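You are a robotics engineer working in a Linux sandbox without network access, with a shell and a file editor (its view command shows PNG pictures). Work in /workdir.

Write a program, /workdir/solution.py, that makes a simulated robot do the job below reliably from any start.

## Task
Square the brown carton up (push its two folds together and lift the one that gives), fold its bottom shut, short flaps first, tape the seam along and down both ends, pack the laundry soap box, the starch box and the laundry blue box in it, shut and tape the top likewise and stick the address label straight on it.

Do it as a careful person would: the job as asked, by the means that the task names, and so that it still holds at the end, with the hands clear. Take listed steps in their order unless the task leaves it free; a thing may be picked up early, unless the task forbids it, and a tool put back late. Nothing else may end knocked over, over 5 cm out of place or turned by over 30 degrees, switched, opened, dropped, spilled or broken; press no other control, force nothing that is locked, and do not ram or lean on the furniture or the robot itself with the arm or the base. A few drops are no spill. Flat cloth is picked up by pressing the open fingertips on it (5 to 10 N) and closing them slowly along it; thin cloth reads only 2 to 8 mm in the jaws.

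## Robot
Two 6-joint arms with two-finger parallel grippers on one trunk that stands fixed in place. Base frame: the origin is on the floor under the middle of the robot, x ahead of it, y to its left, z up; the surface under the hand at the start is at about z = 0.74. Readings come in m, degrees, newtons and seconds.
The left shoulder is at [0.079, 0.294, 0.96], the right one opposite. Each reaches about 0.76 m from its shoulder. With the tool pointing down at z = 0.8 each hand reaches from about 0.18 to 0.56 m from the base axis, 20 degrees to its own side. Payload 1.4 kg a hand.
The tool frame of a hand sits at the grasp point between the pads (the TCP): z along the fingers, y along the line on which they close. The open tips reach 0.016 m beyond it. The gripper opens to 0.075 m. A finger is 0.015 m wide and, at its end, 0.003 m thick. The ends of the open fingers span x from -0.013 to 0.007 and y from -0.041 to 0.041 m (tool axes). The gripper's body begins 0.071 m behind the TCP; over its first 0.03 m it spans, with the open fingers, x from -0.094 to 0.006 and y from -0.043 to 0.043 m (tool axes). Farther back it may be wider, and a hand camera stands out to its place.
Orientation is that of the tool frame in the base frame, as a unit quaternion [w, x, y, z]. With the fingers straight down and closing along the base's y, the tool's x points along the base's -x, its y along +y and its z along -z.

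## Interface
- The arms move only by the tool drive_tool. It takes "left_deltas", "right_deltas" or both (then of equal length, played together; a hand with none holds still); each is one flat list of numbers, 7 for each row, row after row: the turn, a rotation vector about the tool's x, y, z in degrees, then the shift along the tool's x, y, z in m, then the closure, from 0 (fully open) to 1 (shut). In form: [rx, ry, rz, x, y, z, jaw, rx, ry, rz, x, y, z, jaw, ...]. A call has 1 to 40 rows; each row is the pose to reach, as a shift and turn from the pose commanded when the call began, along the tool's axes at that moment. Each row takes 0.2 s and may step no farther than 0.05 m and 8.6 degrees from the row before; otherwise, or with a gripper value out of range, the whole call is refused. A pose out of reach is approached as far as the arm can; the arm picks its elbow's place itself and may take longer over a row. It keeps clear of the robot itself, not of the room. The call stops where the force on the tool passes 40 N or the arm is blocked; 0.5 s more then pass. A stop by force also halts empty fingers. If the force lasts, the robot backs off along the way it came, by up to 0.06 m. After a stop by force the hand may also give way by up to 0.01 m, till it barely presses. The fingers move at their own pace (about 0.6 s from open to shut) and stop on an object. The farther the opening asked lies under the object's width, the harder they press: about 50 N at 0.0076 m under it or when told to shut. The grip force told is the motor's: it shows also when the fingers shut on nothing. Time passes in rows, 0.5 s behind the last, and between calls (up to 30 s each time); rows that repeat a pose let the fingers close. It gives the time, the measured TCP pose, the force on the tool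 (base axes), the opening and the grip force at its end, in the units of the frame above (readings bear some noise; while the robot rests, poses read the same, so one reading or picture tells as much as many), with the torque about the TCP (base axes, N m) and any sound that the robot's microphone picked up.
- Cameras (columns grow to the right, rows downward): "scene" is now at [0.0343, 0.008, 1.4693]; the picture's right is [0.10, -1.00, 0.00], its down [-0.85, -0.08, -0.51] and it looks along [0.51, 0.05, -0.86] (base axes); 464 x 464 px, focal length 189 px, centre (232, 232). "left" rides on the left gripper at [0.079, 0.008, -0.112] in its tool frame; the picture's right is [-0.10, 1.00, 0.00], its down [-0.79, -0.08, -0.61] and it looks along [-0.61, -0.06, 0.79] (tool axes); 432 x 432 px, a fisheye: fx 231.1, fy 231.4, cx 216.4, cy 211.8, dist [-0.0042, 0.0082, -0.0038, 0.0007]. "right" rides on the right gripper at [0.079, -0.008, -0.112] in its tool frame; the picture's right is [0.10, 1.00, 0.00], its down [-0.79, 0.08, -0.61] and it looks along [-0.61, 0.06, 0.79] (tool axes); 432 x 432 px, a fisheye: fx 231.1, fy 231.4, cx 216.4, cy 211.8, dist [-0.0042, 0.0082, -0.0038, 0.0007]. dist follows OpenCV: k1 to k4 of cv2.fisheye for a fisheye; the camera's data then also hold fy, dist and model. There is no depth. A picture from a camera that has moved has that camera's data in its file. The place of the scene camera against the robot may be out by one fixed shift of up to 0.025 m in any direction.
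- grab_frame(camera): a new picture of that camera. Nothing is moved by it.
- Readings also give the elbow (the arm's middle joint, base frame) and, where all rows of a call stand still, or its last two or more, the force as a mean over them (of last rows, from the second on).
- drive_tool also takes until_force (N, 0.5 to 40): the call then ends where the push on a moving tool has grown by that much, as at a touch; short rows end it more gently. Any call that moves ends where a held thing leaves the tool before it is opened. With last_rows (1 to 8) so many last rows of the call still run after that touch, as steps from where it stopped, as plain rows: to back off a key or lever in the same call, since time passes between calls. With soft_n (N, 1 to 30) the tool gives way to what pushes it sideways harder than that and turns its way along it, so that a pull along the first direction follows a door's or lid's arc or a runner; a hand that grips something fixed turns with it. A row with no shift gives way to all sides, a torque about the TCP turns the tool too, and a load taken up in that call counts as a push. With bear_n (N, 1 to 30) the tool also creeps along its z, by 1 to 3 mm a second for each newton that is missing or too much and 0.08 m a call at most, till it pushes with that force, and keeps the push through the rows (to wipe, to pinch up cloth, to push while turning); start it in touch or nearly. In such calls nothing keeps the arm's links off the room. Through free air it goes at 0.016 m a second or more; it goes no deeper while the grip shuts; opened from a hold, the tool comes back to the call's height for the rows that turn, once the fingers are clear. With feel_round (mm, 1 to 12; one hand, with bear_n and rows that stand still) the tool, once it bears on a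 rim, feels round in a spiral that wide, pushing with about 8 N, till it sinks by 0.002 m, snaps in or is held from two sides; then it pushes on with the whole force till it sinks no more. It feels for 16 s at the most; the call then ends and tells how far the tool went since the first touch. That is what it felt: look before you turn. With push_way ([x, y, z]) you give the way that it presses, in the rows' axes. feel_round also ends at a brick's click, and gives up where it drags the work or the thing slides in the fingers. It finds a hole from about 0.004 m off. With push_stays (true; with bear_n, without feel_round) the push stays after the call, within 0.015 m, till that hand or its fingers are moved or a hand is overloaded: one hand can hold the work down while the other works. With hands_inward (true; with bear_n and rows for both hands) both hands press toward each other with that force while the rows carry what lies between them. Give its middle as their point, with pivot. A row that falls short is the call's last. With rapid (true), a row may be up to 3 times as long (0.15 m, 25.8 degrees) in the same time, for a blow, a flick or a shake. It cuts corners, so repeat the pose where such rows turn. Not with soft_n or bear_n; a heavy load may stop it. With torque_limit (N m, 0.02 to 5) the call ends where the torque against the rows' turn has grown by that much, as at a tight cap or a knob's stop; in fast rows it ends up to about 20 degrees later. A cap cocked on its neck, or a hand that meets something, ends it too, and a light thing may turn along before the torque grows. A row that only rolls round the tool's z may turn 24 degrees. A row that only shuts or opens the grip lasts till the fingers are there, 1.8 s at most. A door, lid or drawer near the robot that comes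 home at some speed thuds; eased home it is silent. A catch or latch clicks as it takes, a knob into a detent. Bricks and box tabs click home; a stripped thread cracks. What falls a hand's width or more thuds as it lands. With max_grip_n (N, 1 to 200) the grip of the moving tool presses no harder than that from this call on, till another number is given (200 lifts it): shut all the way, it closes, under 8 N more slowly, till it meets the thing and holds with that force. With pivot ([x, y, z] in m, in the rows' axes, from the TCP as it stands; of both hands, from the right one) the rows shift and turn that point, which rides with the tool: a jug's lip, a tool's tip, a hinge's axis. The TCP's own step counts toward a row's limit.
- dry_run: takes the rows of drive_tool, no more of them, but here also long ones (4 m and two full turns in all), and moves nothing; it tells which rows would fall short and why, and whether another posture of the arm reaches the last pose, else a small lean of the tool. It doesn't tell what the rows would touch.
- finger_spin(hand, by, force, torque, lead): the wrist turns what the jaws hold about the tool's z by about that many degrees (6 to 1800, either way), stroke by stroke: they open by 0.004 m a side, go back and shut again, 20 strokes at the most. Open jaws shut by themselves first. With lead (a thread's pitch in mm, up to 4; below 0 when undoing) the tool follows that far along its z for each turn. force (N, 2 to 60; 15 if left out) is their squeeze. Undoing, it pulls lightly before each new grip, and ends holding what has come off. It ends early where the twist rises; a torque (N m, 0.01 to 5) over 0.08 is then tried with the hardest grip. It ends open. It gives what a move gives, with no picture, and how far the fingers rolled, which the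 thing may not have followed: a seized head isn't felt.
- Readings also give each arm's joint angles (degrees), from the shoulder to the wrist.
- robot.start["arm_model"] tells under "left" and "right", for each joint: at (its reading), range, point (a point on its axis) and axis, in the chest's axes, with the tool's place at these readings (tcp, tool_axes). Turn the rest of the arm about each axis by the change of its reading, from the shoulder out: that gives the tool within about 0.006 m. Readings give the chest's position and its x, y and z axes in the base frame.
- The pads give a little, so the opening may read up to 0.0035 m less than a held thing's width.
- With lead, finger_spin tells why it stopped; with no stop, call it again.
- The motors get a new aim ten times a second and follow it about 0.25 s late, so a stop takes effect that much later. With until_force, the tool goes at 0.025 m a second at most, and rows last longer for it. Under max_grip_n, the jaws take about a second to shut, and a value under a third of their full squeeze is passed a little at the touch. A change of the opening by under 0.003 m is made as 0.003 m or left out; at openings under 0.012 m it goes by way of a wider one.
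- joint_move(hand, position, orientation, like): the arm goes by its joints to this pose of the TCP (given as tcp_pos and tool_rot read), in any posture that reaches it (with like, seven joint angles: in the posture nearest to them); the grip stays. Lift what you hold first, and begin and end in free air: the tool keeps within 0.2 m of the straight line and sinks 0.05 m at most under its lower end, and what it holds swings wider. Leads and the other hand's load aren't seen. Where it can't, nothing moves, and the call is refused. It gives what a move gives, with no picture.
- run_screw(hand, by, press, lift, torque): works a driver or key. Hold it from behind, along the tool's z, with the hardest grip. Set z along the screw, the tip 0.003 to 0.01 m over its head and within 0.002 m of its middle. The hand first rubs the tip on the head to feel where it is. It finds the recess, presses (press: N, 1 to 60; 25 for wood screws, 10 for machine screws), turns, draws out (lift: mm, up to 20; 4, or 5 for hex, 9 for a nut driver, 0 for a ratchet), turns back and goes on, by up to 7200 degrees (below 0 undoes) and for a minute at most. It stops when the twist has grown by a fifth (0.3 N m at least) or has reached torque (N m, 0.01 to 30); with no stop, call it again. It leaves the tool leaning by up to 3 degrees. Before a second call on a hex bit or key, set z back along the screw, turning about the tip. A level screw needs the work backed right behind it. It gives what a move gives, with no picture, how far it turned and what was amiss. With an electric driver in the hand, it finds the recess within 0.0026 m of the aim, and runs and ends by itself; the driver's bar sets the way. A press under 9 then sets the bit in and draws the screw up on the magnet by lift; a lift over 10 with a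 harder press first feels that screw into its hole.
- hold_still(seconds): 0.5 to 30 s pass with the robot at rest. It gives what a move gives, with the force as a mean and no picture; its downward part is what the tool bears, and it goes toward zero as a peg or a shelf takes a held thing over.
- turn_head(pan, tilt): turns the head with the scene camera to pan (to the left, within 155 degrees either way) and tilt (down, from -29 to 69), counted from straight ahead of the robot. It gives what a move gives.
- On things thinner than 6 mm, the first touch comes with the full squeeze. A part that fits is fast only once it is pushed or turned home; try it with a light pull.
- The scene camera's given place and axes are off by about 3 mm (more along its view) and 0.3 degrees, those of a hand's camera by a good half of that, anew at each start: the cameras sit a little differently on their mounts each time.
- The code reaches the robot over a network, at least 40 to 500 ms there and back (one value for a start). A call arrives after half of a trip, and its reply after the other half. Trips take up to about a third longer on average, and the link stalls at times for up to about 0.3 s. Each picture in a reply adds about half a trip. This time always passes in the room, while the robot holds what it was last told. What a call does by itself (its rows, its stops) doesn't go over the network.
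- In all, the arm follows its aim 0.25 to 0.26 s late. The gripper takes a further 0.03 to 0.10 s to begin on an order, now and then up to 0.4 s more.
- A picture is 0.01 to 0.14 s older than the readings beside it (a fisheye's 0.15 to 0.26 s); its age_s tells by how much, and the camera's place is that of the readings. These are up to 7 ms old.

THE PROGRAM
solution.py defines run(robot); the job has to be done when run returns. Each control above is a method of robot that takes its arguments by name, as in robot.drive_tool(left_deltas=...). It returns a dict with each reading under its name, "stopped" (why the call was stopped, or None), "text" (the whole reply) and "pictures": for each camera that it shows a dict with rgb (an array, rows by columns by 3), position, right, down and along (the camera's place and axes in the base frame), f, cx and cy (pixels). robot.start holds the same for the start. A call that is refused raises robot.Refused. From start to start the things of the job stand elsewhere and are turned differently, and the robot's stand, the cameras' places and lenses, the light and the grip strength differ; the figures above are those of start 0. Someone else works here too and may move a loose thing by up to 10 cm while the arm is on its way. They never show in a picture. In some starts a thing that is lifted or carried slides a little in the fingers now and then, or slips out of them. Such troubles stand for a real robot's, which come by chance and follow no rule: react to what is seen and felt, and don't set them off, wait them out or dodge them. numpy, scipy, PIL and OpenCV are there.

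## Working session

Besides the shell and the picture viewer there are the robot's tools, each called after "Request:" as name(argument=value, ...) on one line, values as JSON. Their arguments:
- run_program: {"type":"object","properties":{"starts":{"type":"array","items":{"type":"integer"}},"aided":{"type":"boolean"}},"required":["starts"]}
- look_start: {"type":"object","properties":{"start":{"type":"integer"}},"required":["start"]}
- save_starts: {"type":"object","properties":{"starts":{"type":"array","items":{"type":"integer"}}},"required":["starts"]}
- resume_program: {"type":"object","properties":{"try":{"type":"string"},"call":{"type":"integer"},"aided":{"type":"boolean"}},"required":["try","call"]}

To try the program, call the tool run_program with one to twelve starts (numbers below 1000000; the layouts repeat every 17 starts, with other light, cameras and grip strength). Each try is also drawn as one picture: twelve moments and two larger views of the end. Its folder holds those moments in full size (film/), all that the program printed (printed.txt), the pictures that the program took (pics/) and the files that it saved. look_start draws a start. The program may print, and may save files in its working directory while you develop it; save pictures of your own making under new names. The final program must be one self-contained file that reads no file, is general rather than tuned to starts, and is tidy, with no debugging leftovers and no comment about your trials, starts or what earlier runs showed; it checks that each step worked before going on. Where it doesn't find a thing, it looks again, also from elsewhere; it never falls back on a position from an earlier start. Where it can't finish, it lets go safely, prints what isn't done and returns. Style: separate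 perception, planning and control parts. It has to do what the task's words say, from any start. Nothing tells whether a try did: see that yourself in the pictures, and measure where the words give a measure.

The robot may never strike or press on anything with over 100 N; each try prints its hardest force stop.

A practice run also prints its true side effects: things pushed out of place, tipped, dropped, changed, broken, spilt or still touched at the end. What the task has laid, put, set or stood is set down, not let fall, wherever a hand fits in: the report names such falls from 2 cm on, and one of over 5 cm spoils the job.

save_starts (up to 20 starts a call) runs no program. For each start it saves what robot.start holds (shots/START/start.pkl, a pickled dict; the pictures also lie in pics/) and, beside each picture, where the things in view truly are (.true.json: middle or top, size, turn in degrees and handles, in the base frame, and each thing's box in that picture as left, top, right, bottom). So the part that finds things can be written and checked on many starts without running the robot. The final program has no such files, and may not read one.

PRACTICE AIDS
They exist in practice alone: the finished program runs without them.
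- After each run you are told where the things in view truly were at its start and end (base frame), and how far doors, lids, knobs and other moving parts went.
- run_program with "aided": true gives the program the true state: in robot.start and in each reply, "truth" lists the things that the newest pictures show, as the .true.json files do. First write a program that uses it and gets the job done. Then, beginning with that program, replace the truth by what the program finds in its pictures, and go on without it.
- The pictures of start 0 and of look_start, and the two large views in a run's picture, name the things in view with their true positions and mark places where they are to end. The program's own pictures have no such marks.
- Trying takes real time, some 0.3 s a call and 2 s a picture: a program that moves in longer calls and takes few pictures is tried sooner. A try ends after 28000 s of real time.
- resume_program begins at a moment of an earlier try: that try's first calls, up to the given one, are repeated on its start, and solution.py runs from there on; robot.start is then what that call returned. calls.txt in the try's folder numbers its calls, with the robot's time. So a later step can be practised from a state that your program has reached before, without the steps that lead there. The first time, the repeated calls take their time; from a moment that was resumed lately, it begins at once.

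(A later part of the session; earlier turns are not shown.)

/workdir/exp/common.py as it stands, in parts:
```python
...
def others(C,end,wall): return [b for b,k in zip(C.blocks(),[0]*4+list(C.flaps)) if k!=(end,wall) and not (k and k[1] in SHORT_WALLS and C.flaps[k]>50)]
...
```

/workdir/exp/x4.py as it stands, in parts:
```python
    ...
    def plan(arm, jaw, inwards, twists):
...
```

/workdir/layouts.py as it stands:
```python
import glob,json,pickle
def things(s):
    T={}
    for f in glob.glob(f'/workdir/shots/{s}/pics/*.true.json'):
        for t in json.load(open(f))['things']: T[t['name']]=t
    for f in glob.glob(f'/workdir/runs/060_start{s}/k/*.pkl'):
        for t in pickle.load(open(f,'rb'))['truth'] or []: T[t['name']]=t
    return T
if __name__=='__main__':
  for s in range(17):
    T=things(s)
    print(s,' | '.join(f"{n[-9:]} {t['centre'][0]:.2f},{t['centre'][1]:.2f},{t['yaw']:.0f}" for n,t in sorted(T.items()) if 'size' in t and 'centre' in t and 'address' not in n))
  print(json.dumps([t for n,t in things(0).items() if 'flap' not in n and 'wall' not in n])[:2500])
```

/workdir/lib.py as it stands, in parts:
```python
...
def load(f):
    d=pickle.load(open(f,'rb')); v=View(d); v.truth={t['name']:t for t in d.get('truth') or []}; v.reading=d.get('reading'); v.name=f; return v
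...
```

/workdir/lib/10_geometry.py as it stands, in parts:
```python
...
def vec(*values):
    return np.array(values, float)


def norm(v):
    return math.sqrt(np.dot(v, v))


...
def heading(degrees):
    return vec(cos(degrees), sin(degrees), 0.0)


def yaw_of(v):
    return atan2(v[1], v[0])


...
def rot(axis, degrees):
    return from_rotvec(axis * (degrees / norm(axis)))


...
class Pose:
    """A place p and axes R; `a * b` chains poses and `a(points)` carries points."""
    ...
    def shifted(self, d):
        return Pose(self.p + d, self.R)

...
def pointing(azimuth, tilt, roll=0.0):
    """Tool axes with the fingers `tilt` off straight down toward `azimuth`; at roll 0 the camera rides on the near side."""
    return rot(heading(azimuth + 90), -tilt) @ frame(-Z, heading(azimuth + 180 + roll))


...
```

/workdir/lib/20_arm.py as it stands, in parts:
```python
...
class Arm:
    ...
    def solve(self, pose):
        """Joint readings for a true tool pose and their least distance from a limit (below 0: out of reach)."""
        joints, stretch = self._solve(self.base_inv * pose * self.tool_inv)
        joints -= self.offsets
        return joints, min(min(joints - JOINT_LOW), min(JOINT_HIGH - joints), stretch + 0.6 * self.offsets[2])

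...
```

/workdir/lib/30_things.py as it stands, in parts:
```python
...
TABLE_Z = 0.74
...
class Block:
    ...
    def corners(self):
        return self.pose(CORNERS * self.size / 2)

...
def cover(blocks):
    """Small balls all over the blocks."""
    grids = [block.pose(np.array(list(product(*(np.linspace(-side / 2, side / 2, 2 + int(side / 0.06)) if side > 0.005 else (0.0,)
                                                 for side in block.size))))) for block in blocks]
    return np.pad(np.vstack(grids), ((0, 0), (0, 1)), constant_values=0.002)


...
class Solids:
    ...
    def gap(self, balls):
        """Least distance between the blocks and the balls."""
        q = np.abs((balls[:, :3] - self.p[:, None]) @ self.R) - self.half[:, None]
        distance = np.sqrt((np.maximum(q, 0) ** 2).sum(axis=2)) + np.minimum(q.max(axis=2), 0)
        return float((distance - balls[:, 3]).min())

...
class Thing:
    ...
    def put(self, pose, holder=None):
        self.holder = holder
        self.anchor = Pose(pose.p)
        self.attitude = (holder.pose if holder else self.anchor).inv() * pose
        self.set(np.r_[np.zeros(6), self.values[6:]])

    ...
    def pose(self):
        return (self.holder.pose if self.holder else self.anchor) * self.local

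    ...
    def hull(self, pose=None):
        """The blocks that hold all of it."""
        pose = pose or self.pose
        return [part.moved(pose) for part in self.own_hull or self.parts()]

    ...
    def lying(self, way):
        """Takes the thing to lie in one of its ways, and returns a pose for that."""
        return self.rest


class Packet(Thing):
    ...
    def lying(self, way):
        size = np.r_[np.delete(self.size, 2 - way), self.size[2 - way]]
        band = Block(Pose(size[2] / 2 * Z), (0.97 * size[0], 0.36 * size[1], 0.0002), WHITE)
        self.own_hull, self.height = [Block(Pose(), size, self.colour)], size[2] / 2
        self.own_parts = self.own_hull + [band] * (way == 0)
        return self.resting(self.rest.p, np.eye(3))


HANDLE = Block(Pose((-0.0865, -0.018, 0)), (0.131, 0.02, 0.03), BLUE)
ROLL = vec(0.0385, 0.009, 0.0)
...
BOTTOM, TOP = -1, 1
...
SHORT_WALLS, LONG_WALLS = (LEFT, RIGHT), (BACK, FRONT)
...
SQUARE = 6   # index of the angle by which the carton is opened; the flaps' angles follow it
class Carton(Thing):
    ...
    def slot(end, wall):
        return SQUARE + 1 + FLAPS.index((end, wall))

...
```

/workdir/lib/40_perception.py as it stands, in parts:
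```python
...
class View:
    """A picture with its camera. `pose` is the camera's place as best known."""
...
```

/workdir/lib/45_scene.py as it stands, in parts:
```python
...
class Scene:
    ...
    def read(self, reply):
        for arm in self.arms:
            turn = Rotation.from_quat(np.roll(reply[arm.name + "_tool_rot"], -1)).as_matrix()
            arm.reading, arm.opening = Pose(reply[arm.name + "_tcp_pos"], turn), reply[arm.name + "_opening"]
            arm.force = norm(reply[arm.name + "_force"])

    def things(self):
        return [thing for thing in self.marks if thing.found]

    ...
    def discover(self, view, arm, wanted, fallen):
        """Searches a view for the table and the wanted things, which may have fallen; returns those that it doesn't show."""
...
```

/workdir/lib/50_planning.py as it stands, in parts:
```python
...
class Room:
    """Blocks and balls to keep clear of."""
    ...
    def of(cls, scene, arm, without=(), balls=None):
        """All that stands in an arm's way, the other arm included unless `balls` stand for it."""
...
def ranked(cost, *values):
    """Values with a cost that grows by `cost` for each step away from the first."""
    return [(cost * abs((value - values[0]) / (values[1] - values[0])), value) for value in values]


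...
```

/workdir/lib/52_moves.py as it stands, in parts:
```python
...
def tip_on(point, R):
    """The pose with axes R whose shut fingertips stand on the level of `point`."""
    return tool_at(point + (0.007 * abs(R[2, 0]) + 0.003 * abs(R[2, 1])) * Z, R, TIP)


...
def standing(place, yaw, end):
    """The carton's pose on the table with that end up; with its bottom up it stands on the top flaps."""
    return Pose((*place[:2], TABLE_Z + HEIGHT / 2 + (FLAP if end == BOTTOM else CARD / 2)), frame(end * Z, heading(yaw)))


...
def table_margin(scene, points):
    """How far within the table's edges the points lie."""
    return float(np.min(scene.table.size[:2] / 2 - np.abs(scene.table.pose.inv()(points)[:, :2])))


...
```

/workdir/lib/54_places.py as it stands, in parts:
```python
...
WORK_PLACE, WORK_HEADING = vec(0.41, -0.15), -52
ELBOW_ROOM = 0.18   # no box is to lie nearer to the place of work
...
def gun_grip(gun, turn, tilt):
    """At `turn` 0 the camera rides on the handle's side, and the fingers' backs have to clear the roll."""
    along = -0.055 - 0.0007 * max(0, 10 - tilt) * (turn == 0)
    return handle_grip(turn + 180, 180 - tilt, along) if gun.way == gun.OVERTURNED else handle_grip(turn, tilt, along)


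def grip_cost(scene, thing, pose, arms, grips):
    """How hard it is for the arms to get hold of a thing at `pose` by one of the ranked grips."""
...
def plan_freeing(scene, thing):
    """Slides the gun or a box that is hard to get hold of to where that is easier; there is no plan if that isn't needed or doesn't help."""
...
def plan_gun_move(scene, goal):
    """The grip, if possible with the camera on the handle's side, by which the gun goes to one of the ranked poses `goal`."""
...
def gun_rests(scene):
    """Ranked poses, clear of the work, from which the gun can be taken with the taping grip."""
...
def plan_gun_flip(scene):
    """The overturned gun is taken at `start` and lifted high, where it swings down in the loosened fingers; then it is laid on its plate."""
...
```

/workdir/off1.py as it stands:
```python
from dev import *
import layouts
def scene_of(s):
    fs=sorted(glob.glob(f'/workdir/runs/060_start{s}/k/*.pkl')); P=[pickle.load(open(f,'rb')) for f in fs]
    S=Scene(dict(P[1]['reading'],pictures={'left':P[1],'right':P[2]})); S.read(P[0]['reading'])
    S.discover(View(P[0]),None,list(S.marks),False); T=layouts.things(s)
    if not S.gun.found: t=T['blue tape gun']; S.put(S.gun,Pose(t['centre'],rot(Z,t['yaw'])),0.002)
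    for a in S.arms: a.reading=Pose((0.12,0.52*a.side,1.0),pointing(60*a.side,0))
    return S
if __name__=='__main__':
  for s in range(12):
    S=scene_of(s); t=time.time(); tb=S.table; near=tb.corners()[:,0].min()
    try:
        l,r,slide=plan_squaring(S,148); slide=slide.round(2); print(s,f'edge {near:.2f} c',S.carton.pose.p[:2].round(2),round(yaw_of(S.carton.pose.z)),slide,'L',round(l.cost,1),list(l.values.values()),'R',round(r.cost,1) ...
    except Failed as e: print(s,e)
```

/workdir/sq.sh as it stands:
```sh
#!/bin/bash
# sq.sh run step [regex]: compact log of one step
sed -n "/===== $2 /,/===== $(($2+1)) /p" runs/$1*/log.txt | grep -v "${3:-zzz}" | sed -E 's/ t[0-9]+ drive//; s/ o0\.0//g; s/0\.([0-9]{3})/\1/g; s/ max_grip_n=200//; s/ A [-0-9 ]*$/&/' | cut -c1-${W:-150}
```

View /workdir/v/m.png

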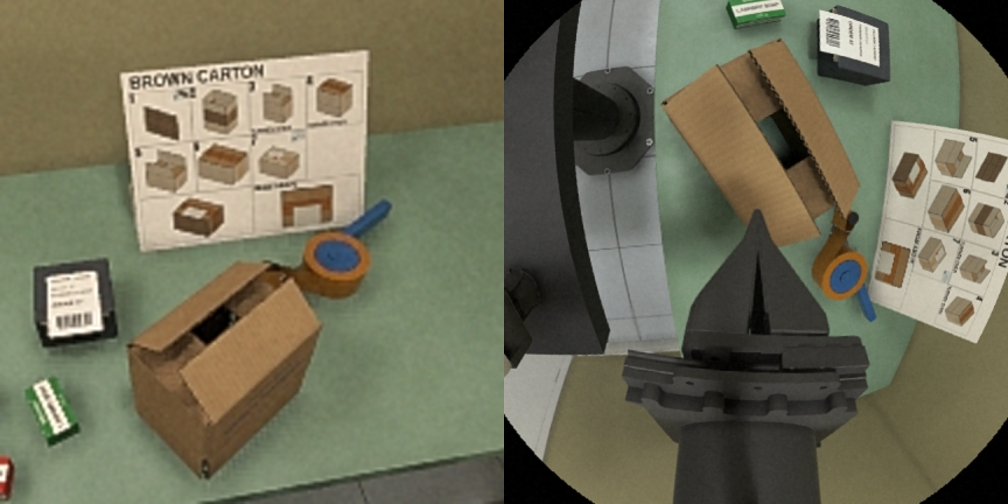

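```bash
cd /workdir; cat > g1.py <<'E'
from off1 import *
import dev
def scene63():
    S=scene_of(0); j=json.load(open('runs/104_start63/pics/233_scene.json')); j['rgb']=cv2.imread('runs/104_start63/pics/233_scene.png')[...,::-1]
    S.table=None
    S.put(S.carton,standing(vec(0.421,-0.131),-56,BOTTOM),0.003); S.carton.values[SQUARE]=89
    for w,a in zip(range(4),(88,52,88,52)): S.carton.values[S.carton.slot(BOTTOM,w)]=88 if w in SHORT_WALLS else 52
    v=View(j); S.discover(v,None,[t for t in S.marks if t is not S.carton],True)
    return S
if __name__=='__main__':
    S=scene63(); g=S.gun
    for t in S.things(): print(t.name,t.pose.p,round(yaw_of(t.pose.x)),getattr(t,'way',None))
    print(S.table.corners()[:,:2].min(0),S.table.corners()[:,:2].max(0), g.pose(ROLL), g.pose(HANDLE.pose.p))
    t=time.time(); c=plan_freeing(S,g); print(c.cost,c.values,time.time()-t)
    tilts = ranked(0.5, 15, 25, 5, 35, -5, 45); grips=[(cost, gun_grip(g, turn, tilt)) for cost, tilt in tilts for turn in (0, 180)]
    print('now',grip_cost(S,g,g.pose,[S.right],grips)); others=Room.of(S,None,(g,S.table))
    for az in range(90,300,30):
        print(az,[(round(grip_cost(S,g,g.pose.shifted(d*heading(az)),[S.right],grips)),round(1000*others.gap(cover(g.hull(g.pose.shifted(d*heading(az))))))) for d in (0,0.03,0.06,0.1,0.15,0.2,0.25)])
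    p=vec(*g.pose(ROLL)[:2],TABLE_Z+0.055)
    print([(tl,round(S.right.solve(tip_on(p,pointing(yaw_of(p-S.right.mount),tl)))[1])) for tl in (15,25,35,45)])
E
python3 g1.py
```

```text
leaflet [ 0.811 -0.28   0.875] -90 None
tape gun [ 0.665 -0.437  0.788] 133 2
carton [ 0.427 -0.139  0.86 ] -57 None
label feeder [0.61  0.05  0.778] -91 None
laundry soap box [0.442 0.097 0.755] 19 None
starch box [0.359 0.193 0.758] 81 None
laundry blue box [0.469 0.205 0.757] 23 None
[ 0.286 -0.975] [1.009 0.42 ] [ 0.639 -0.408  0.793] [ 0.725 -0.501  0.774]
90.0 None 0.2824840545654297
now 45.0
90 [(45, 10), (45, -1), (45, -1), (45, -1), (45, -1), (45, -1), (45, -1)]
120 [(45, 10), (45, 6), (45, 2), (45, 9), (45, 0), (45, -1), (45, -4)]
150 [(45, 10), (45, 16), (45, 15), (45, 42), (45, -1), (45, -4), (45, -3)]
180 [(45, 10), (45, 23), (45, 44), (45, 71), (45, 53), (45, 57), (45, 91)]
210 [(45, 10), (45, 30), (45, 57), (45, 96), (45, 131), (45, 150), (45, 170)]
240 [(45, 10), (45, 37), (45, 61), (45, 96), (45, 133), (45, 176), (45, 223)]
270 [(45, 10), (45, 28), (45, 45), (45, 53), (45, 87), (45, 121), (45, 155)]
[(15, -40), (25, 5), (35, 49), (45, 69)]
```

Request:
run_program(starts=[56,67,40,62], aided=true)

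```text
start 56: the program ran to its end; ended at 101 s after 59 calls; force stops 0; side effects: none; picture: runs/107_start56/film.png
truly, at the start (base frame, m): brown carton middle [0.431, -0.103, 0.742], turned -56.0 degrees; laundry soap box middle [0.341, 0.11, 0.755], turned -89.0 degrees; brown carton inside top [0.396, -0.127, 0.813], turned -56.0 degrees; starch box middle [0.489, 0.152, 0.758], turned 89.0 degrees; laundry blue box middle [0.408, 0.132, 0.757], turned -81.0 degrees; address label middle [0.597, 0.08, 0.815], turned -90.0 degrees; brown carton left bottom flap middle [0.347, -0.123, 0.748], turned to 0.0 degrees (shut 90.0, open 0.0); brown carton front bottom flap middle [0.361, -0.15, 0.742], turned to 0.0 degrees (shut 90.0, open 0.0); brown carton left wall middle [0.414, -0.078, 0.748], turned to 2.0 degrees (shut 90.0, open 0.0); brown carton left top flap middle [0.481, -0.034, 0.748], turned to 0.0 degrees (shut 90.0, open 0.0); brown carton back bottom flap middle [0.438, -0.266, 0.751], turned to 0.0 degrees (shut 90.0, open 0.0); brown carton front top flap middle [0.5, -0.057, 0.742], turned to 0.0 degrees (shut 90.0, open 0.0); brown carton back wall middle [0.508, -0.22, 0.751], turned to 178.0 degrees (shut 90.0, open 0.0); brown carton back top flap middle [0.578, -0.173, 0.751], turned to 0.0 degrees (shut 90.0, open 0.0); label feeder middle [0.623, 0.08, 0.777], turned -90.0 degrees
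truly, at the end (base frame, m): brown carton middle [0.435, -0.1, 0.742], turned -58.0 degrees; laundry soap box middle [0.341, 0.11, 0.755], turned -89.0 degrees; brown carton inside top [0.4, -0.123, 0.813], turned -58.0 degrees; starch box middle [0.489, 0.152, 0.758], turned 89.0 degrees; laundry blue box middle [0.408, 0.132, 0.757], turned -81.0 degrees; address label middle [0.597, 0.08, 0.815], turned -90.0 degrees; brown carton right wall middle [0.496, -0.196, 0.812], turned to 80.6 degrees (shut 90.0, open 0.0); brown carton back wall middle [0.447, -0.119, 0.884], turned to 99.4 degrees (shut 90.0, open 0.0); brown carton right bottom flap middle [0.429, -0.239, 0.812], turned to -0.0 degrees (shut 90.0, open 0.0); brown carton right top flap middle [0.563, -0.153, 0.812], turned to -0.0 degrees (shut 90.0, open 0.0); brown carton back bottom flap middle [0.377, -0.164, 0.884], turned to 0.0 degrees (shut 90.0, open 0.0); brown carton back top flap middle [0.518, -0.074, 0.884], turned to 0.0 degrees (shut 90.0, open 0.0); brown carton front bottom flap middle [0.365, -0.145, 0.742], turned to 0.0 degrees (shut 90.0, open 0.0); brown carton front top flap middle [0.506, -0.055, 0.742], turned to 0.1 degrees (shut 90.0, open 0.0); brown carton left wall middle [0.387, -0.024, 0.813], turned to 80.6 degrees (shut 90.0, open 0.0); brown carton left bottom flap middle [0.319, -0.067, 0.813], turned to 0.0 degrees (shut 90.0, open 0.0)
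truly, parts that move: brown carton left bottom flap turns from 90 (shut) to 0 (open) degrees: 0 at the start, 0 to 0 on the way, 0 at the end; brown carton front bottom flap turns from 90 (shut) to 0 (open) degrees: 0 at the start, 0 to 0 on the way, 0 at the end; brown carton left wall turns from 90 (shut) to 0 (open) degrees: 2 at the start, 2 to 135 on the way, 80.6 at the end; brown carton left top flap turns from 90 (shut) to 0 (open) degrees: 0 at the start, 0 to 0 on the way, 0 at the end; brown carton back bottom flap turns from 90 (shut) to 0 (open) degrees: 0 at the start, 0 to 0 on the way, 0 at the end; brown carton front top flap turns from 90 (shut) to 0 (open) degrees: 0 at the start, 0 to 0.1 on the way, 0.1 at the end; brown carton back wall turns from 90 (shut) to 0 (open) degrees: 178 at the start, 45 to 178 on the way, 99.4 at the end; brown carton back top flap turns from 90 (shut) to 0 (open) degrees: 0 at the start, 0 to 0 on the way, 0 at the end
done 2

start 67: the program ran to its end; ended at 144 s after 78 calls; force stops 0; side effects: none; picture: runs/107_start67/film.png
truly, at the start (base frame, m): brown carton middle [0.504, -0.197, 0.742], turned -83.0 degrees; laundry soap box middle [0.443, 0.046, 0.755], turned 3.0 degrees; brown carton inside top [0.462, -0.202, 0.813], turned -83.0 degrees; starch box middle [0.579, -0.018, 0.758], turned 142.0 degrees; laundry blue box middle [0.678, 0.075, 0.757], turned 169.0 degrees; address label middle [0.7, -0.056, 0.815], turned -102.0 degrees; brown carton back bottom flap middle [0.438, -0.346, 0.751], turned to 0.0 degrees (shut 90.0, open 0.0); brown carton front bottom flap middle [0.421, -0.208, 0.742], turned to 0.0 degrees (shut 90.0, open 0.0); brown carton left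 bottom flap middle [0.421, -0.177, 0.748], turned to 0.0 degrees (shut 90.0, open 0.0); brown carton back wall middle [0.522, -0.336, 0.751], turned to 178.0 degrees (shut 90.0, open 0.0); brown carton left wall middle [0.5, -0.167, 0.748], turned to 2.0 degrees (shut 90.0, open 0.0); brown carton back top flap middle [0.605, -0.325, 0.751], turned to 0.0 degrees (shut 90.0, open 0.0); brown carton left top flap middle [0.58, -0.157, 0.748], turned to 0.0 degrees (shut 90.0, open 0.0); brown carton front top flap middle [0.587, -0.187, 0.742], turned to 0.0 degrees (shut 90.0, open 0.0)
truly, at the end (base frame, m): brown carton middle [0.482, -0.213, 0.742], turned -84.0 degrees; laundry soap box middle [0.443, 0.046, 0.755], turned 3.0 degrees; brown carton inside top [0.441, -0.218, 0.813], turned -84.0 degrees; starch box middle [0.579, -0.018, 0.758], turned 142.0 degrees; laundry blue box middle [0.678, 0.075, 0.757], turned 169.0 degrees; address label middle [0.7, -0.056, 0.815], turned -102.0 degrees; brown carton right wall middle [0.495, -0.325, 0.813], turned to 81.5 degrees (shut 90.0, open 0.0); brown carton right top flap middle [0.574, -0.316, 0.812], turned to -0.0 degrees (shut 90.0, open 0.0); brown carton back wall middle [0.485, -0.234, 0.884], turned to 98.5 degrees (shut 90.0, open 0.0); brown carton right bottom flap middle [0.415, -0.334, 0.812], turned to -0.0 degrees (shut 90.0, open 0.0); brown carton back top flap middle [0.568, -0.225, 0.884], turned to 0.0 degrees (shut 90.0, open 0.0); brown carton back bottom flap middle [0.401, -0.243, 0.884], turned to 0.0 degrees (shut 90.0, open 0.0); brown carton front top flap middle [0.566, -0.204, 0.742], turned to 0.1 degrees (shut 90.0, open 0.0); brown carton front bottom flap middle [0.399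, -0.223, 0.742], turned to 0.0 degrees (shut 90.0, open 0.0); brown carton left wall middle [0.472, -0.122, 0.813], turned to 81.5 degrees (shut 90.0, open 0.0); brown carton left top flap middle [0.552, -0.114, 0.813], turned to 0.0 degrees (shut 90.0, open 0.0)
truly, parts that move: brown carton back bottom flap turns from 90 (shut) to 0 (open) degrees: 0 at the start, 0 to 0 on the way, 0 at the end; brown carton front bottom flap turns from 90 (shut) to 0 (open) degrees: 0 at the start, 0 to 0 on the way, 0 at the end; brown carton left bottom flap turns from 90 (shut) to 0 (open) degrees: 0 at the start, 0 to 0 on the way, 0 at the end; brown carton back wall turns from 90 (shut) to 0 (open) degrees: 178 at the start, 45 to 178 on the way, 98.5 at the end; brown carton left wall turns from 90 (shut) to 0 (open) degrees: 2 at the start, 2 to 135 on the way, 81.5 at the end; brown carton back top flap turns from 90 (shut) to 0 (open) degrees: 0 at the start, 0 to 0 on the way, 0 at the end; brown carton left top flap turns from 90 (shut) to 0 (open) degrees: 0 at the start, 0 to 0 on the way, 0 at the end; brown carton front top flap turns from 90 (shut) to 0 (open) degrees: 0 at the start, 0 to 0.1 on the way, 0.1 at the end
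done 2

start 40: the program ran to its end; ended at 191 s after 85 calls; force stops 0; side effects: none; picture: runs/107_start40/film.png
truly, at the start (base frame, m): laundry soap box middle [0.31, -0.007, 0.755], turned -36.0 degrees; brown carton inside top [0.486, -0.144, 0.813], turned -125.0 degrees; starch box middle [0.46, 0.056, 0.758], turned -74.0 degrees; laundry blue box middle [0.33, 0.202, 0.757], turned 34.0 degrees; address label middle [0.566, 0.073, 0.815], turned -90.0 degrees; brown carton back bottom flap middle [0.372, -0.235, 0.751], turned to 0.0 degrees (shut 90.0, open 0.0); brown carton right bottom flap middle [0.358, -0.262, 0.744], turned to -0.0 degrees (shut 90.0, open 0.0); brown carton back wall middle [0.441, -0.283, 0.751], turned to 178.0 degrees (shut 90.0, open 0.0); brown carton front bottom flap middle [0.452, -0.12, 0.742], turned to 0.0 degrees (shut 90.0, open 0.0); brown carton left bottom flap middle [0.472, -0.098, 0.748], turned to 0.0 degrees (shut 90.0, open 0.0); brown carton left wall middle [0.538, -0.143, 0.748], turned to 2.0 degrees (shut 90.0, open 0.0); brown carton back top flap middle [0.51, -0.331, 0.751], turned to 0.0 degrees (shut 90.0, open 0.0); brown carton left top flap middle [0.603, -0.189, 0.748], turned to 0.0 degrees (shut 90.0, open 0.0)
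truly, at the end (base frame, m): brown carton middle [0.471, -0.234, 0.742], turned -124.0 degrees; laundry soap box middle [0.293, 0.071, 0.755], turned -100.0 degrees; brown carton inside top [0.436, -0.21, 0.813], turned -124.0 degrees; starch box middle [0.46, 0.056, 0.758], turned -74.0 degrees; laundry blue box middle [0.33, 0.202, 0.757], turned 34.0 degrees; address label middle [0.566, 0.073, 0.815], turned -90.0 degrees; brown carton right wall middle [0.407, -0.328, 0.812], turned to 79.8 degrees (shut 90.0, open 0.0); brown carton back wall middle [0.457, -0.254, 0.883], turned to 100.2 degrees (shut 90.0, open 0.0); brown carton right bottom flap middle [0.341, -0.284, 0.812], turned to -0.0 degrees (shut 90.0, open 0.0); brown carton right top flap middle [0.474, -0.373, 0.812], turned to -0.0 degrees (shut 90.0, open 0.0); brown carton back bottom flap middle [0.388, -0.207, 0.883], turned to 0.0 degrees (shut 90.0, open 0.0); brown carton back top flap middle [0.527, -0.301, 0.883], turned to 0.0 degrees (shut 90.0, open 0.0); blue tape gun middle [0.339, -0.569, 0.769], turned 16.0 degrees; brown carton front bottom flap middle [0.402, -0.187, 0.742], turned to 0.1 degrees (shut 90.0, open 0.0); brown carton left wall middle [0.521, -0.159, 0.813], turned to 79.8 degrees (shut 90.0, open 0.0); brown carton left bottom flap middle [0.454, -0.115, 0.813], turned to 1.1 degrees (shut 90.0, open 0.0)
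truly, parts that move: brown carton back bottom flap turns from 90 (shut) to 0 (open) degrees: 0 at the start, 0 to 0 on the way, 0 at the end; brown carton right bottom flap turns from 90 (shut) to 0 (open) degrees: -0 at the start, -0 to -0 on the way, -0 at the end; brown carton back wall turns from 90 (shut) to 0 (open) degrees: 178 at the start, 45 to 178 on the way, 100.2 at the end; brown carton front bottom flap turns from 90 (shut) to 0 (open) degrees: 0 at the start, 0 to 0.1 on the way, 0.1 at the end; brown carton left bottom flap turns from 90 (shut) to 0 (open) degrees: 0 at the start, 0 to 1.1 on the way, 1.1 at the end; brown carton left wall turns from 90 (shut) to 0 (open) degrees: 2 at the start, 2 to 135 on the way, 79.8 at the end; brown carton back top flap turns from 90 (shut) to 0 (open) degrees: 0 at the start, 0 to 0 on the way, 0 at the end; brown carton left top flap turns from 90 (shut) to 0 (open) degrees: 0 at the start, 0 to 0 on the way, 0 at the end
done 2

start 62: the program ran to its end; ended at 103 s after 60 calls; force stops 0; side effects: none; picture: runs/107_start62/film.png
truly, at the start (base frame, m): laundry soap box middle [0.473, 0.226, 0.755], turned 20.0 degrees; brown carton inside top [0.497, -0.076, 0.813], turned -130.0 degrees; starch box middle [0.391, 0.1, 0.758], turned 167.0 degrees; laundry blue box middle [0.365, 0.196, 0.757], turned -122.0 degrees; address label middle [0.636, 0.173, 0.815], turned -95.0 degrees; brown carton back bottom flap middle [0.375, -0.156, 0.751], turned to 0.0 degrees (shut 90.0, open 0.0); brown carton right bottom flap middle [0.358, -0.181, 0.744], turned to -0.0 degrees (shut 90.0, open 0.0); brown carton back wall middle [0.439, -0.21, 0.751], turned to 178.0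 degrees (shut 90.0, open 0.0); brown carton front bottom flap middle [0.465, -0.049, 0.742], turned to 0.0 degrees (shut 90.0, open 0.0); brown carton left bottom flap middle [0.487, -0.028, 0.748], turned to 0.0 degrees (shut 90.0, open 0.0); brown carton left wall middle [0.548, -0.08, 0.748], turned to 2.0 degrees (shut 90.0, open 0.0); brown carton back top flap middle [0.503, -0.264, 0.751], turned to 0.0 degrees (shut 90.0, open 0.0); brown carton left top flap middle [0.609, -0.131, 0.748], turned to 0.0 degrees (shut 90.0, open 0.0)
truly, at the end (base frame, m): brown carton middle [0.471, -0.171, 0.742], turned -129.0 degrees; laundry soap box middle [0.473, 0.226, 0.755], turned 20.0 degrees; brown carton inside top [0.438, -0.145, 0.813], turned -129.0 degrees; starch box middle [0.391, 0.1, 0.758], turned 167.0 degrees; laundry blue box middle [0.365, 0.196, 0.757], turned -122.0 degrees; address label middle [0.636, 0.173, 0.815], turned -95.0 degrees; brown carton right wall middle [0.4, -0.259, 0.812], turned to 80.6 degrees (shut 90.0, open 0.0); brown carton back wall middle [0.456, -0.189, 0.884], turned to 99.4 degrees (shut 90.0, open 0.0); brown carton right top flap middle [0.462, -0.31, 0.812], turned to -0.0 degrees (shut 90.0, open 0.0); brown carton right bottom flap middle [0.337, -0.209, 0.812], turned to -0.0 degrees (shut 90.0, open 0.0); brown carton back top flap middle [0.522, -0.241, 0.884], turned to 0.0 degrees (shut 90.0, open 0.0); brown carton back bottom flap middle [0.391, -0.136, 0.884], turned to 0.0 degrees (shut 90.0, open 0.0); brown carton front bottom flap middle [0.405, -0.119, 0.742], turned to 0.1 degrees (shut 90.0, open 0.0); brown carton left wall middle [0.527, -0.101, 0.813], turned to 80.6 degrees (shut 90.0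, open 0.0); brown carton left top flap middle [0.589, -0.151, 0.813], turned to 0.0 degrees (shut 90.0, open 0.0); brown carton left bottom flap middle [0.465, -0.051, 0.813], turned to 0.0 degrees (shut 90.0, open 0.0)
truly, parts that move: brown carton back bottom flap turns from 90 (shut) to 0 (open) degrees: 0 at the start, 0 to 0 on the way, 0 at the end; brown carton right bottom flap turns from 90 (shut) to 0 (open) degrees: -0 at the start, -0 to -0 on the way, -0 at the end; brown carton back wall turns from 90 (shut) to 0 (open) degrees: 178 at the start, 45 to 178 on the way, 99.4 at the end; brown carton front bottom flap turns from 90 (shut) to 0 (open) degrees: 0 at the start, 0 to 0.1 on the way, 0.1 at the end; brown carton left bottom flap turns from 90 (shut) to 0 (open) degrees: 0 at the start, 0 to 0 on the way, 0 at the end; brown carton left wall turns from 90 (shut) to 0 (open) degrees: 2 at the start, 2 to 135 on the way, 80.6 at the end; brown carton back top flap turns from 90 (shut) to 0 (open) degrees: 0 at the start, 0 to 0 on the way, 0 at the end; brown carton left top flap turns from 90 (shut) to 0 (open) degrees: 0 at the start, 0 to 0 on the way, 0 at the end
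done 2
```

```bash
cd /workdir; for n in 56 67 40 62; do echo "== $n"; W=150 ./sq.sh 107_start$n 2 | sed -n '/push (90, 4) /,$p' | grep -E "sq[0-9]|push|A [0-9]" | grep -v "look left" | sed 's/ soap.* A / A /; s/ 0 0 0 0 0 0 0 0$//; s/L\[[^]]*\] R/R/; s/ @.*//' | tr '\n' ';' | cut -c1-900; echo; done; W=150 ./sq.sh 107_start67 2 | grep push
```

```text
== 56
41 # push (90, 4) [ 4.  1. -1.] [10. -6. -2.];43 R19 R[557 -305 892 F 1 0 -2] sq26;45 look right carton 103/0.90 [10 4 -0] A 26;50 look right carton 101/0.91 [10 3 -0] A 26;53 L20 R20 R[471 -176 897 F 4 -1 -0 o36.2] sq100;53 # push (90, 4, 004) [-3.  8.  1.] [15.  1. -4.];54 R3 R[470 -177 891 F 0 -4 8 o36.4] sq101;55 L6 L[351 009 805 F 2 -2 -2] sq102;56 L20 L[110 528 1.005 F -0 -0 -2] sq103;57 R11 R[437 -112 857 F -0 -4 11 o35.8] sq135;58 R19 R[515 -238 932 F -5 2 0 o36.0] sq81;59 look scene carton 70/0.84 [10 5 -0] A 81;

== 67
58 # push (90, 4) [ 4. -2. -2.] [ 9.  5. -2.];60 R19 R[506 -463 886 F -2 1 -1] sq41;61 L6 L[464 -091 796 F -1 -0 -2] sq40;62 look right gun 92/0.62 carton 94/0.92 [-14 -0 -0] A 40;68 look right gun 69/0.47 carton 100/0.91 [-15 0 -0] A 40;72 L16 R16 R[498 -300 889 F 4 -3 0 o36.0] sq100;72 # push (90, 4, 004) [-4.  8. -0.] [12.  4. -1.];73 R3 R[496 -300 883 F 1 0 6 o36.6] sq101;75 L21 L[139 513 1.006 F 1 2 1] sq102;76 R13 R[493 -226 846 F 1 -5 15 o35.7] sq135;77 R19 R[509 -370 927 F -5 2 -1 o36.0] sq82;78 look scene carton 85/0.80 [-12 1 -0] A 82;

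== 40
67 # push (90, 4) [-1.  1. -5.] [11.  1.  2.];69 R18 R[322 -434 900 F 1 -1 -1] sq43;71 look right carton 103/0.83 [4 -11 -0] A 43;75 look right carton 102/0.87 [3 -11 -0] A 43;79 L16 R16 R[412 -313 897 F -4 -2 1 o35.5] sq95;79 # push (90, 4, 004) [-1. 13.  5.] [ 6.  1. -3.];80 R3 R[412 -312 892 F -1 -4 10 o35.5] sq96;81 L6 L[542 -113 800 F 3 -3 -1] sq97;83 R13 R[459 -245 852 F -3 -5 15 o34.8] sq135;84 R19 R[377 -371 932 F 1 0 -1 o35.2] sq80;85 look scene carton 79/0.78 [5 -14 -0] A 81;

== 62
43 # push (90, 4) [-2.  0. -4.] [13.  2.  4.];45 R18 R[318 -368 900 F 2 -0 -2] sq42;47 look right carton 85/0.88 [17 2 -1] A 43;51 look right carton 89/0.88 [18 3 -1] A 43;54 L16 R16 R[411 -247 905 F -4 -2 1 o34.5] sq92;54 # push (90, 4, 004) [ 3.  1. -3.] [ 7.  3. -1.];55 R4 R[411 -245 901 F -3 -1 9 o35.1] sq94;58 R13 R[461 -181 861 F -6 -4 16 o36.6] sq135;59 R19 R[369 -303 936 F 2 0 -1 o37.2] sq81;60 look scene carton 69/0.75 [17 4 -1] A 82;

39 # push (2, 4, 0015, 0) [ 1. -3. -2.] [12.  1. -3.]
40 # push (5, 15.0, 0015, 0) [-3. -1. -3.] [16. -1. -1.]
41 # push (10, 18.0, 0015, 0) [-4. -0. -4.] [16. -3. -1.]
42 # push (45, 8.5, 0015, 0) [9. 0. 2.] [-0. -4.  4.]
43 # push (2, 0, 0055) [ 3. -3. -1.] [ 7.  7. -1.]
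54 # push (2, 4, 001, 2) [ 3. -5. -3.] [14.  6. -2.]
55 # push (5, 17.25, 001, 2) [-2. -3. -4.] [19.  4. -2.]
56 # push (10, 20.7, 001, 2) [-2. -3. -5.] [20.  1. -3.]
57 # push (45, 9.774999999999999, 001, 2) [-4.  7.  1.] [ 8.  0. -2.]
58 # push (90, 4) [ 4. -2. -2.] [ 9.  5. -2.]
72 # push (90, 4, 004) [-4.  8. -0.] [12.  4. -1.]
```

```bash
cd /workdir; python3 - <<'E'
import re
s=open('g1.py').read()
s=s.replace("    return S\nif __name__","""    g=S.gun; g.lying(0); R=rot(Z,128); S.put(g,Pose(vec(0.635,-0.405,0.769)-R@ROLL,R),0.003)
    return S
if __name__""")
open('g1.py','w').write(s)
E
python3 g1.py | tail -12; sed -n '/^def handle_grip/,/^def gun_sweep/p' lib/52_moves.py; grep -n "TAPING_GRIP =" lib/*.py; sed -n '/^def gun_rests/,/^Flip/p' lib/54_places.py | head -3; sed -n '/^def plan_gun_flip/,/^def work_costs/p' lib/54_places.py;  sed -n '/    def tip_gun_over/,/    # ---- The steps/p' lib/70_job.py
```

```text
laundry blue box [0.469 0.205 0.757] 23 None
[ 0.286 -0.975] [1.009 0.42 ] [ 0.635 -0.405  0.769] [ 0.733 -0.487  0.769]
12.715463188891523 {'shift': array([-0.2,  0. ,  0. ]), 'azimuth': -10.34868408799547, 'tilt': 35} 0.2923417091369629
now 45.0
90 [(45, 6), (45, 0), (45, 0), (45, 0), (45, 0), (45, 0), (45, 0)]
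120 [(45, 6), (45, -1), (45, 3), (45, 6), (45, 20), (45, 8), (45, -3)]
150 [(45, 6), (45, 8), (45, 13), (45, 21), (45, 9), (1, -2), (19, -4)]
180 [(45, 6), (45, 14), (45, 40), (45, 56), (45, 30), (1, 9), (1, 43)]
210 [(45, 6), (45, 22), (45, 48), (45, 87), (45, 104), (45, 110), (45, 134)]
240 [(45, 6), (45, 22), (45, 41), (45, 61), (45, 95), (45, 139), (45, 186)]
270 [(45, 6), (45, 9), (45, 11), (45, 15), (45, 48), (45, 80), (45, 107)]
[(15, -36), (25, 9), (35, 54), (45, 70)]
def handle_grip(turn, tilt, along=-0.055):
    """The tool in the gun's frame, tilted toward the nose; at `turn` 180 the camera rides on the nose's side."""
    return Pose((along, HANDLE.pose.p[1], -0.002), pointing(0, tilt, turn))


TAPING_GRIP = handle_grip(180, 15)


def gun_sweep(scene, end, keys):
lib/52_moves.py:368:TAPING_GRIP = handle_grip(180, 15)
def gun_rests(scene):
    """Ranked poses, clear of the work, from which the gun can be taken with the taping grip."""
    room, rests = Room.of(scene, None, (scene.gun, scene.table)), []
def plan_gun_flip(scene):
    """The overturned gun is taken at `start` and lifted high, where it swings down in the loosened fingers; then it is laid on its plate."""
    gun, right = scene.gun, scene.right
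    room, table, rests = Room.of(scene, right, (gun, scene.table, scene.left)), Room([scene.table]), gun_rests(scene)

    def lifting(grip, start, inward):
        tool = start * grip
        high = Pose(vec(*(tool.p + inward * unit(right.mount - tool.p))[:2], TABLE_Z + 0.265), rot(start.y, 12) @ tool.R)
        return (start, grip, high), [tool, tool.backed(0.07), high]

    def laying(grip, goal):
        return (grip, goal), [(goal * grip).backed(back) for back in (0, 0.07)]

    starts, flips = [(0, gun.pose)] + [(cost + 12, rest * Pose(R=rot(Y, -4) @ rot(X, 180))) for cost, rest in rests], []
    for turn in (0, 180):
        up = choose(right, partial(lifting, handle_grip(turn, 135, -0.09)), room, table, OPEN_HAND, start=starts, inward=ranked(1.0, 0, 0.05, 0.1))
        down = choose(right, partial(laying, handle_grip(turn, 45, -0.09)), room, table, OPEN_HAND, goal=rests)
        if up.plan and down.plan:
            flips.append(Choice(up.cost + down.cost, right, Flip(*up.plan, *down.plan), None))
    return need(min(flips, key=lambda flip: flip.cost, default=NO_CHOICE), "turn the tape gun over")


def plan_gun_tipping(scene):
    """A fingertip pushes the gun that stands on an edge over on to its plate. The plan is the hand's way."""
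    gun, best = scene.gun, POOR_CHOICE

    def build(azimuth, tilt):
        way = [tool_at(gun.pose(ROLL + back * Z) + up * Z, pointing(azimuth, tilt), TIP) for back, up in ((0.06, 0.1), (0.06, 0.035), (-0.04, 0.04))]
        return way, way

    for arm in scene.arms:
        best = choose(arm, build, Room.of(scene, arm, (gun, *scene.arms)), best=best, azimuth=around(yaw_of(-gun.pose.z), 30, 6, 0.5),
                      tilt=ranked(0.7, 12, 24, 0, 36, 48))
    return need(best, "tip the tape gun over")


def work_costs(scene, pose, end):
    def tip_gun_over(self):
        scene, hands, gun = self.scene, self.hands, self.scene.gun
        choice = plan_gun_tipping(scene)
        arm, (high, start, goal) = choice.arm, choice.plan
        self.park(*(other for other in scene.arms if other is not arm))
        hands.travel(arm, high, 0)
        hands.move(arm, start, goal, speed=0.04)
        hands.move(arm, goal.shifted(0.07 * Z))
        scene.lay(gun, gun.UPRIGHT, Pose((*gun.pose(-0.075 * Z)[:2], TABLE_Z + gun.height), rot(Z, yaw_of(gun.pose.x))))
        self.park(arm)
        self.sight(gun, None, 0.015)

    def turn_gun_over(self):
        scene, hands, gun, right = self.scene, self.hands, self.scene.gun, self.scene.right
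        self.free(gun)
        flip = plan_gun_flip(scene).plan
        if flip.start.gap(gun.pose)[0] > 0.001:
            self.move_gun([(0, flip.start)])
        self.take(right, gun, flip.grip, HANDLE.size[1], FULL_GRIP)
        hands.travel(right, flip.high)
        for force in (*LOOSENING, FULL_GRIP):
            hands.grip(right, 0, force)
        gun.put(right.pose * flip.new_grip.inv(), right)
        gun.way, gun.rest = gun.UPRIGHT, flip.goal
        scene.belief.renew(gun, 2 * GRIPPED)
        self.sight(gun, right)
        self.set_down(gun, flip.goal)

    # ---- The steps ----
```

```bash
cd /workdir; nproc; cat > g2.py <<'E'
from off1 import *
from multiprocessing import Pool
def trial(k):
    rng=np.random.default_rng(k); S=scene_of(k%12); g=S.gun; end=BOTTOM if k%2 else TOP
    S.put(S.carton,standing(vec(0.42,-0.14),-54,end),0.003); S.carton.values[SQUARE]=89
    for w in range(4):
        S.carton.values[S.carton.slot(end,w)]=88 if w in SHORT_WALLS else 52
        if end==TOP: S.carton.values[S.carton.slot(BOTTOM,w)]=90
    for b in S.boxes:
        if norm(b.pose.p[:2]-WORK_PLACE)<ELBOW_ROOM or end==TOP: S.put(b,Pose((0.4,0.4,b.pose.p[2]),b.pose.R),0.003)
    others=Room.of(S,None,(g,S.table)); way=int(rng.random()<0.35)
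    while True:
        base=g.lying(way); pose=Pose((rng.uniform(0.28,0.72),rng.uniform(-0.68,0.05),base.p[2]),rot(Z,rng.uniform(-180,180))@base.R)
        if others.gap(cover(g.hull(pose)))>0.003 and table_margin(S,pose.p[None])>0.03: break
    S.put(g,pose,0.003); log=[]; t=time.time()
    try:
        for _ in range(DRAGS):
            c=plan_freeing(S,g)
            if c.plan is None: break
            log.append((c.arm.name[0],round(c.cost),(c.plan[1].p-c.plan[0].p)[:2].round(2).tolist())); S.put(g,g.pose.shifted(c.plan[1].p-c.plan[0].p),0.003)
        if way:
            f=plan_gun_flip(S); cost=f.cost
            if f.plan.start.gap(g.pose)[0]>0.001: cost=plan_gun_move(S,[(0,f.plan.start)]).cost
        else: cost=plan_gun_move(S,gun_rests(S)).cost
        ok=True
    except Failed as e: ok=False; cost=99
    return k,ok,way,pose.p[:2].round(2),round(yaw_of(pose.x)),round(cost),log,round(time.time()-t)
DRAGS=globals().get('DRAGS',3)
if __name__=='__main__':
    ks=range(int(sys.argv[1])) if len(sys.argv)==2 else map(int,sys.argv[2:])
    with Pool(int(os.environ.get('P',4))) as p: R=p.map(trial,ks,1)
    print('ok',sum(r[1] for r in R),'of',len(R),'cost>30',sum(r[1] and r[5]>30 for r in R),'dragged',sum(bool(r[6]) for r in R),'max t',max(r[7] for r in R))
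    for r in [r for r in R if not r[1]][:int(os.environ.get('N',14))]: print(*r)
E
OMP_NUM_THREADS=1 N=12 timeout 560 python3 g2.py 120
```

```text
2
ok 105 of 120 cost>30 0 dragged 26 max t 5
1 False 0 [ 0.7  -0.57] 162 99 [] 2
8 False 1 [ 0.71 -0.45] 104 99 [] 1
12 False 1 [ 0.7  -0.54] -115 99 [] 1
14 False 0 [ 0.61 -0.63] 53 99 [] 1
19 False 0 [ 0.42 -0.16] 101 99 [] 5
35 False 1 [ 0.64 -0.56] 172 99 [] 1
38 False 0 [ 0.69 -0.65] 121 99 [] 2
55 False 0 [ 0.66 -0.52] -97 99 [] 3
58 False 1 [ 0.67 -0.5 ] -105 99 [] 1
75 False 1 [0.34 0.04] 178 99 [] 1
78 False 0 [ 0.68 -0.3 ] 121 99 [] 1
86 False 0 [0.45 0.02] 44 99 [] 3
```

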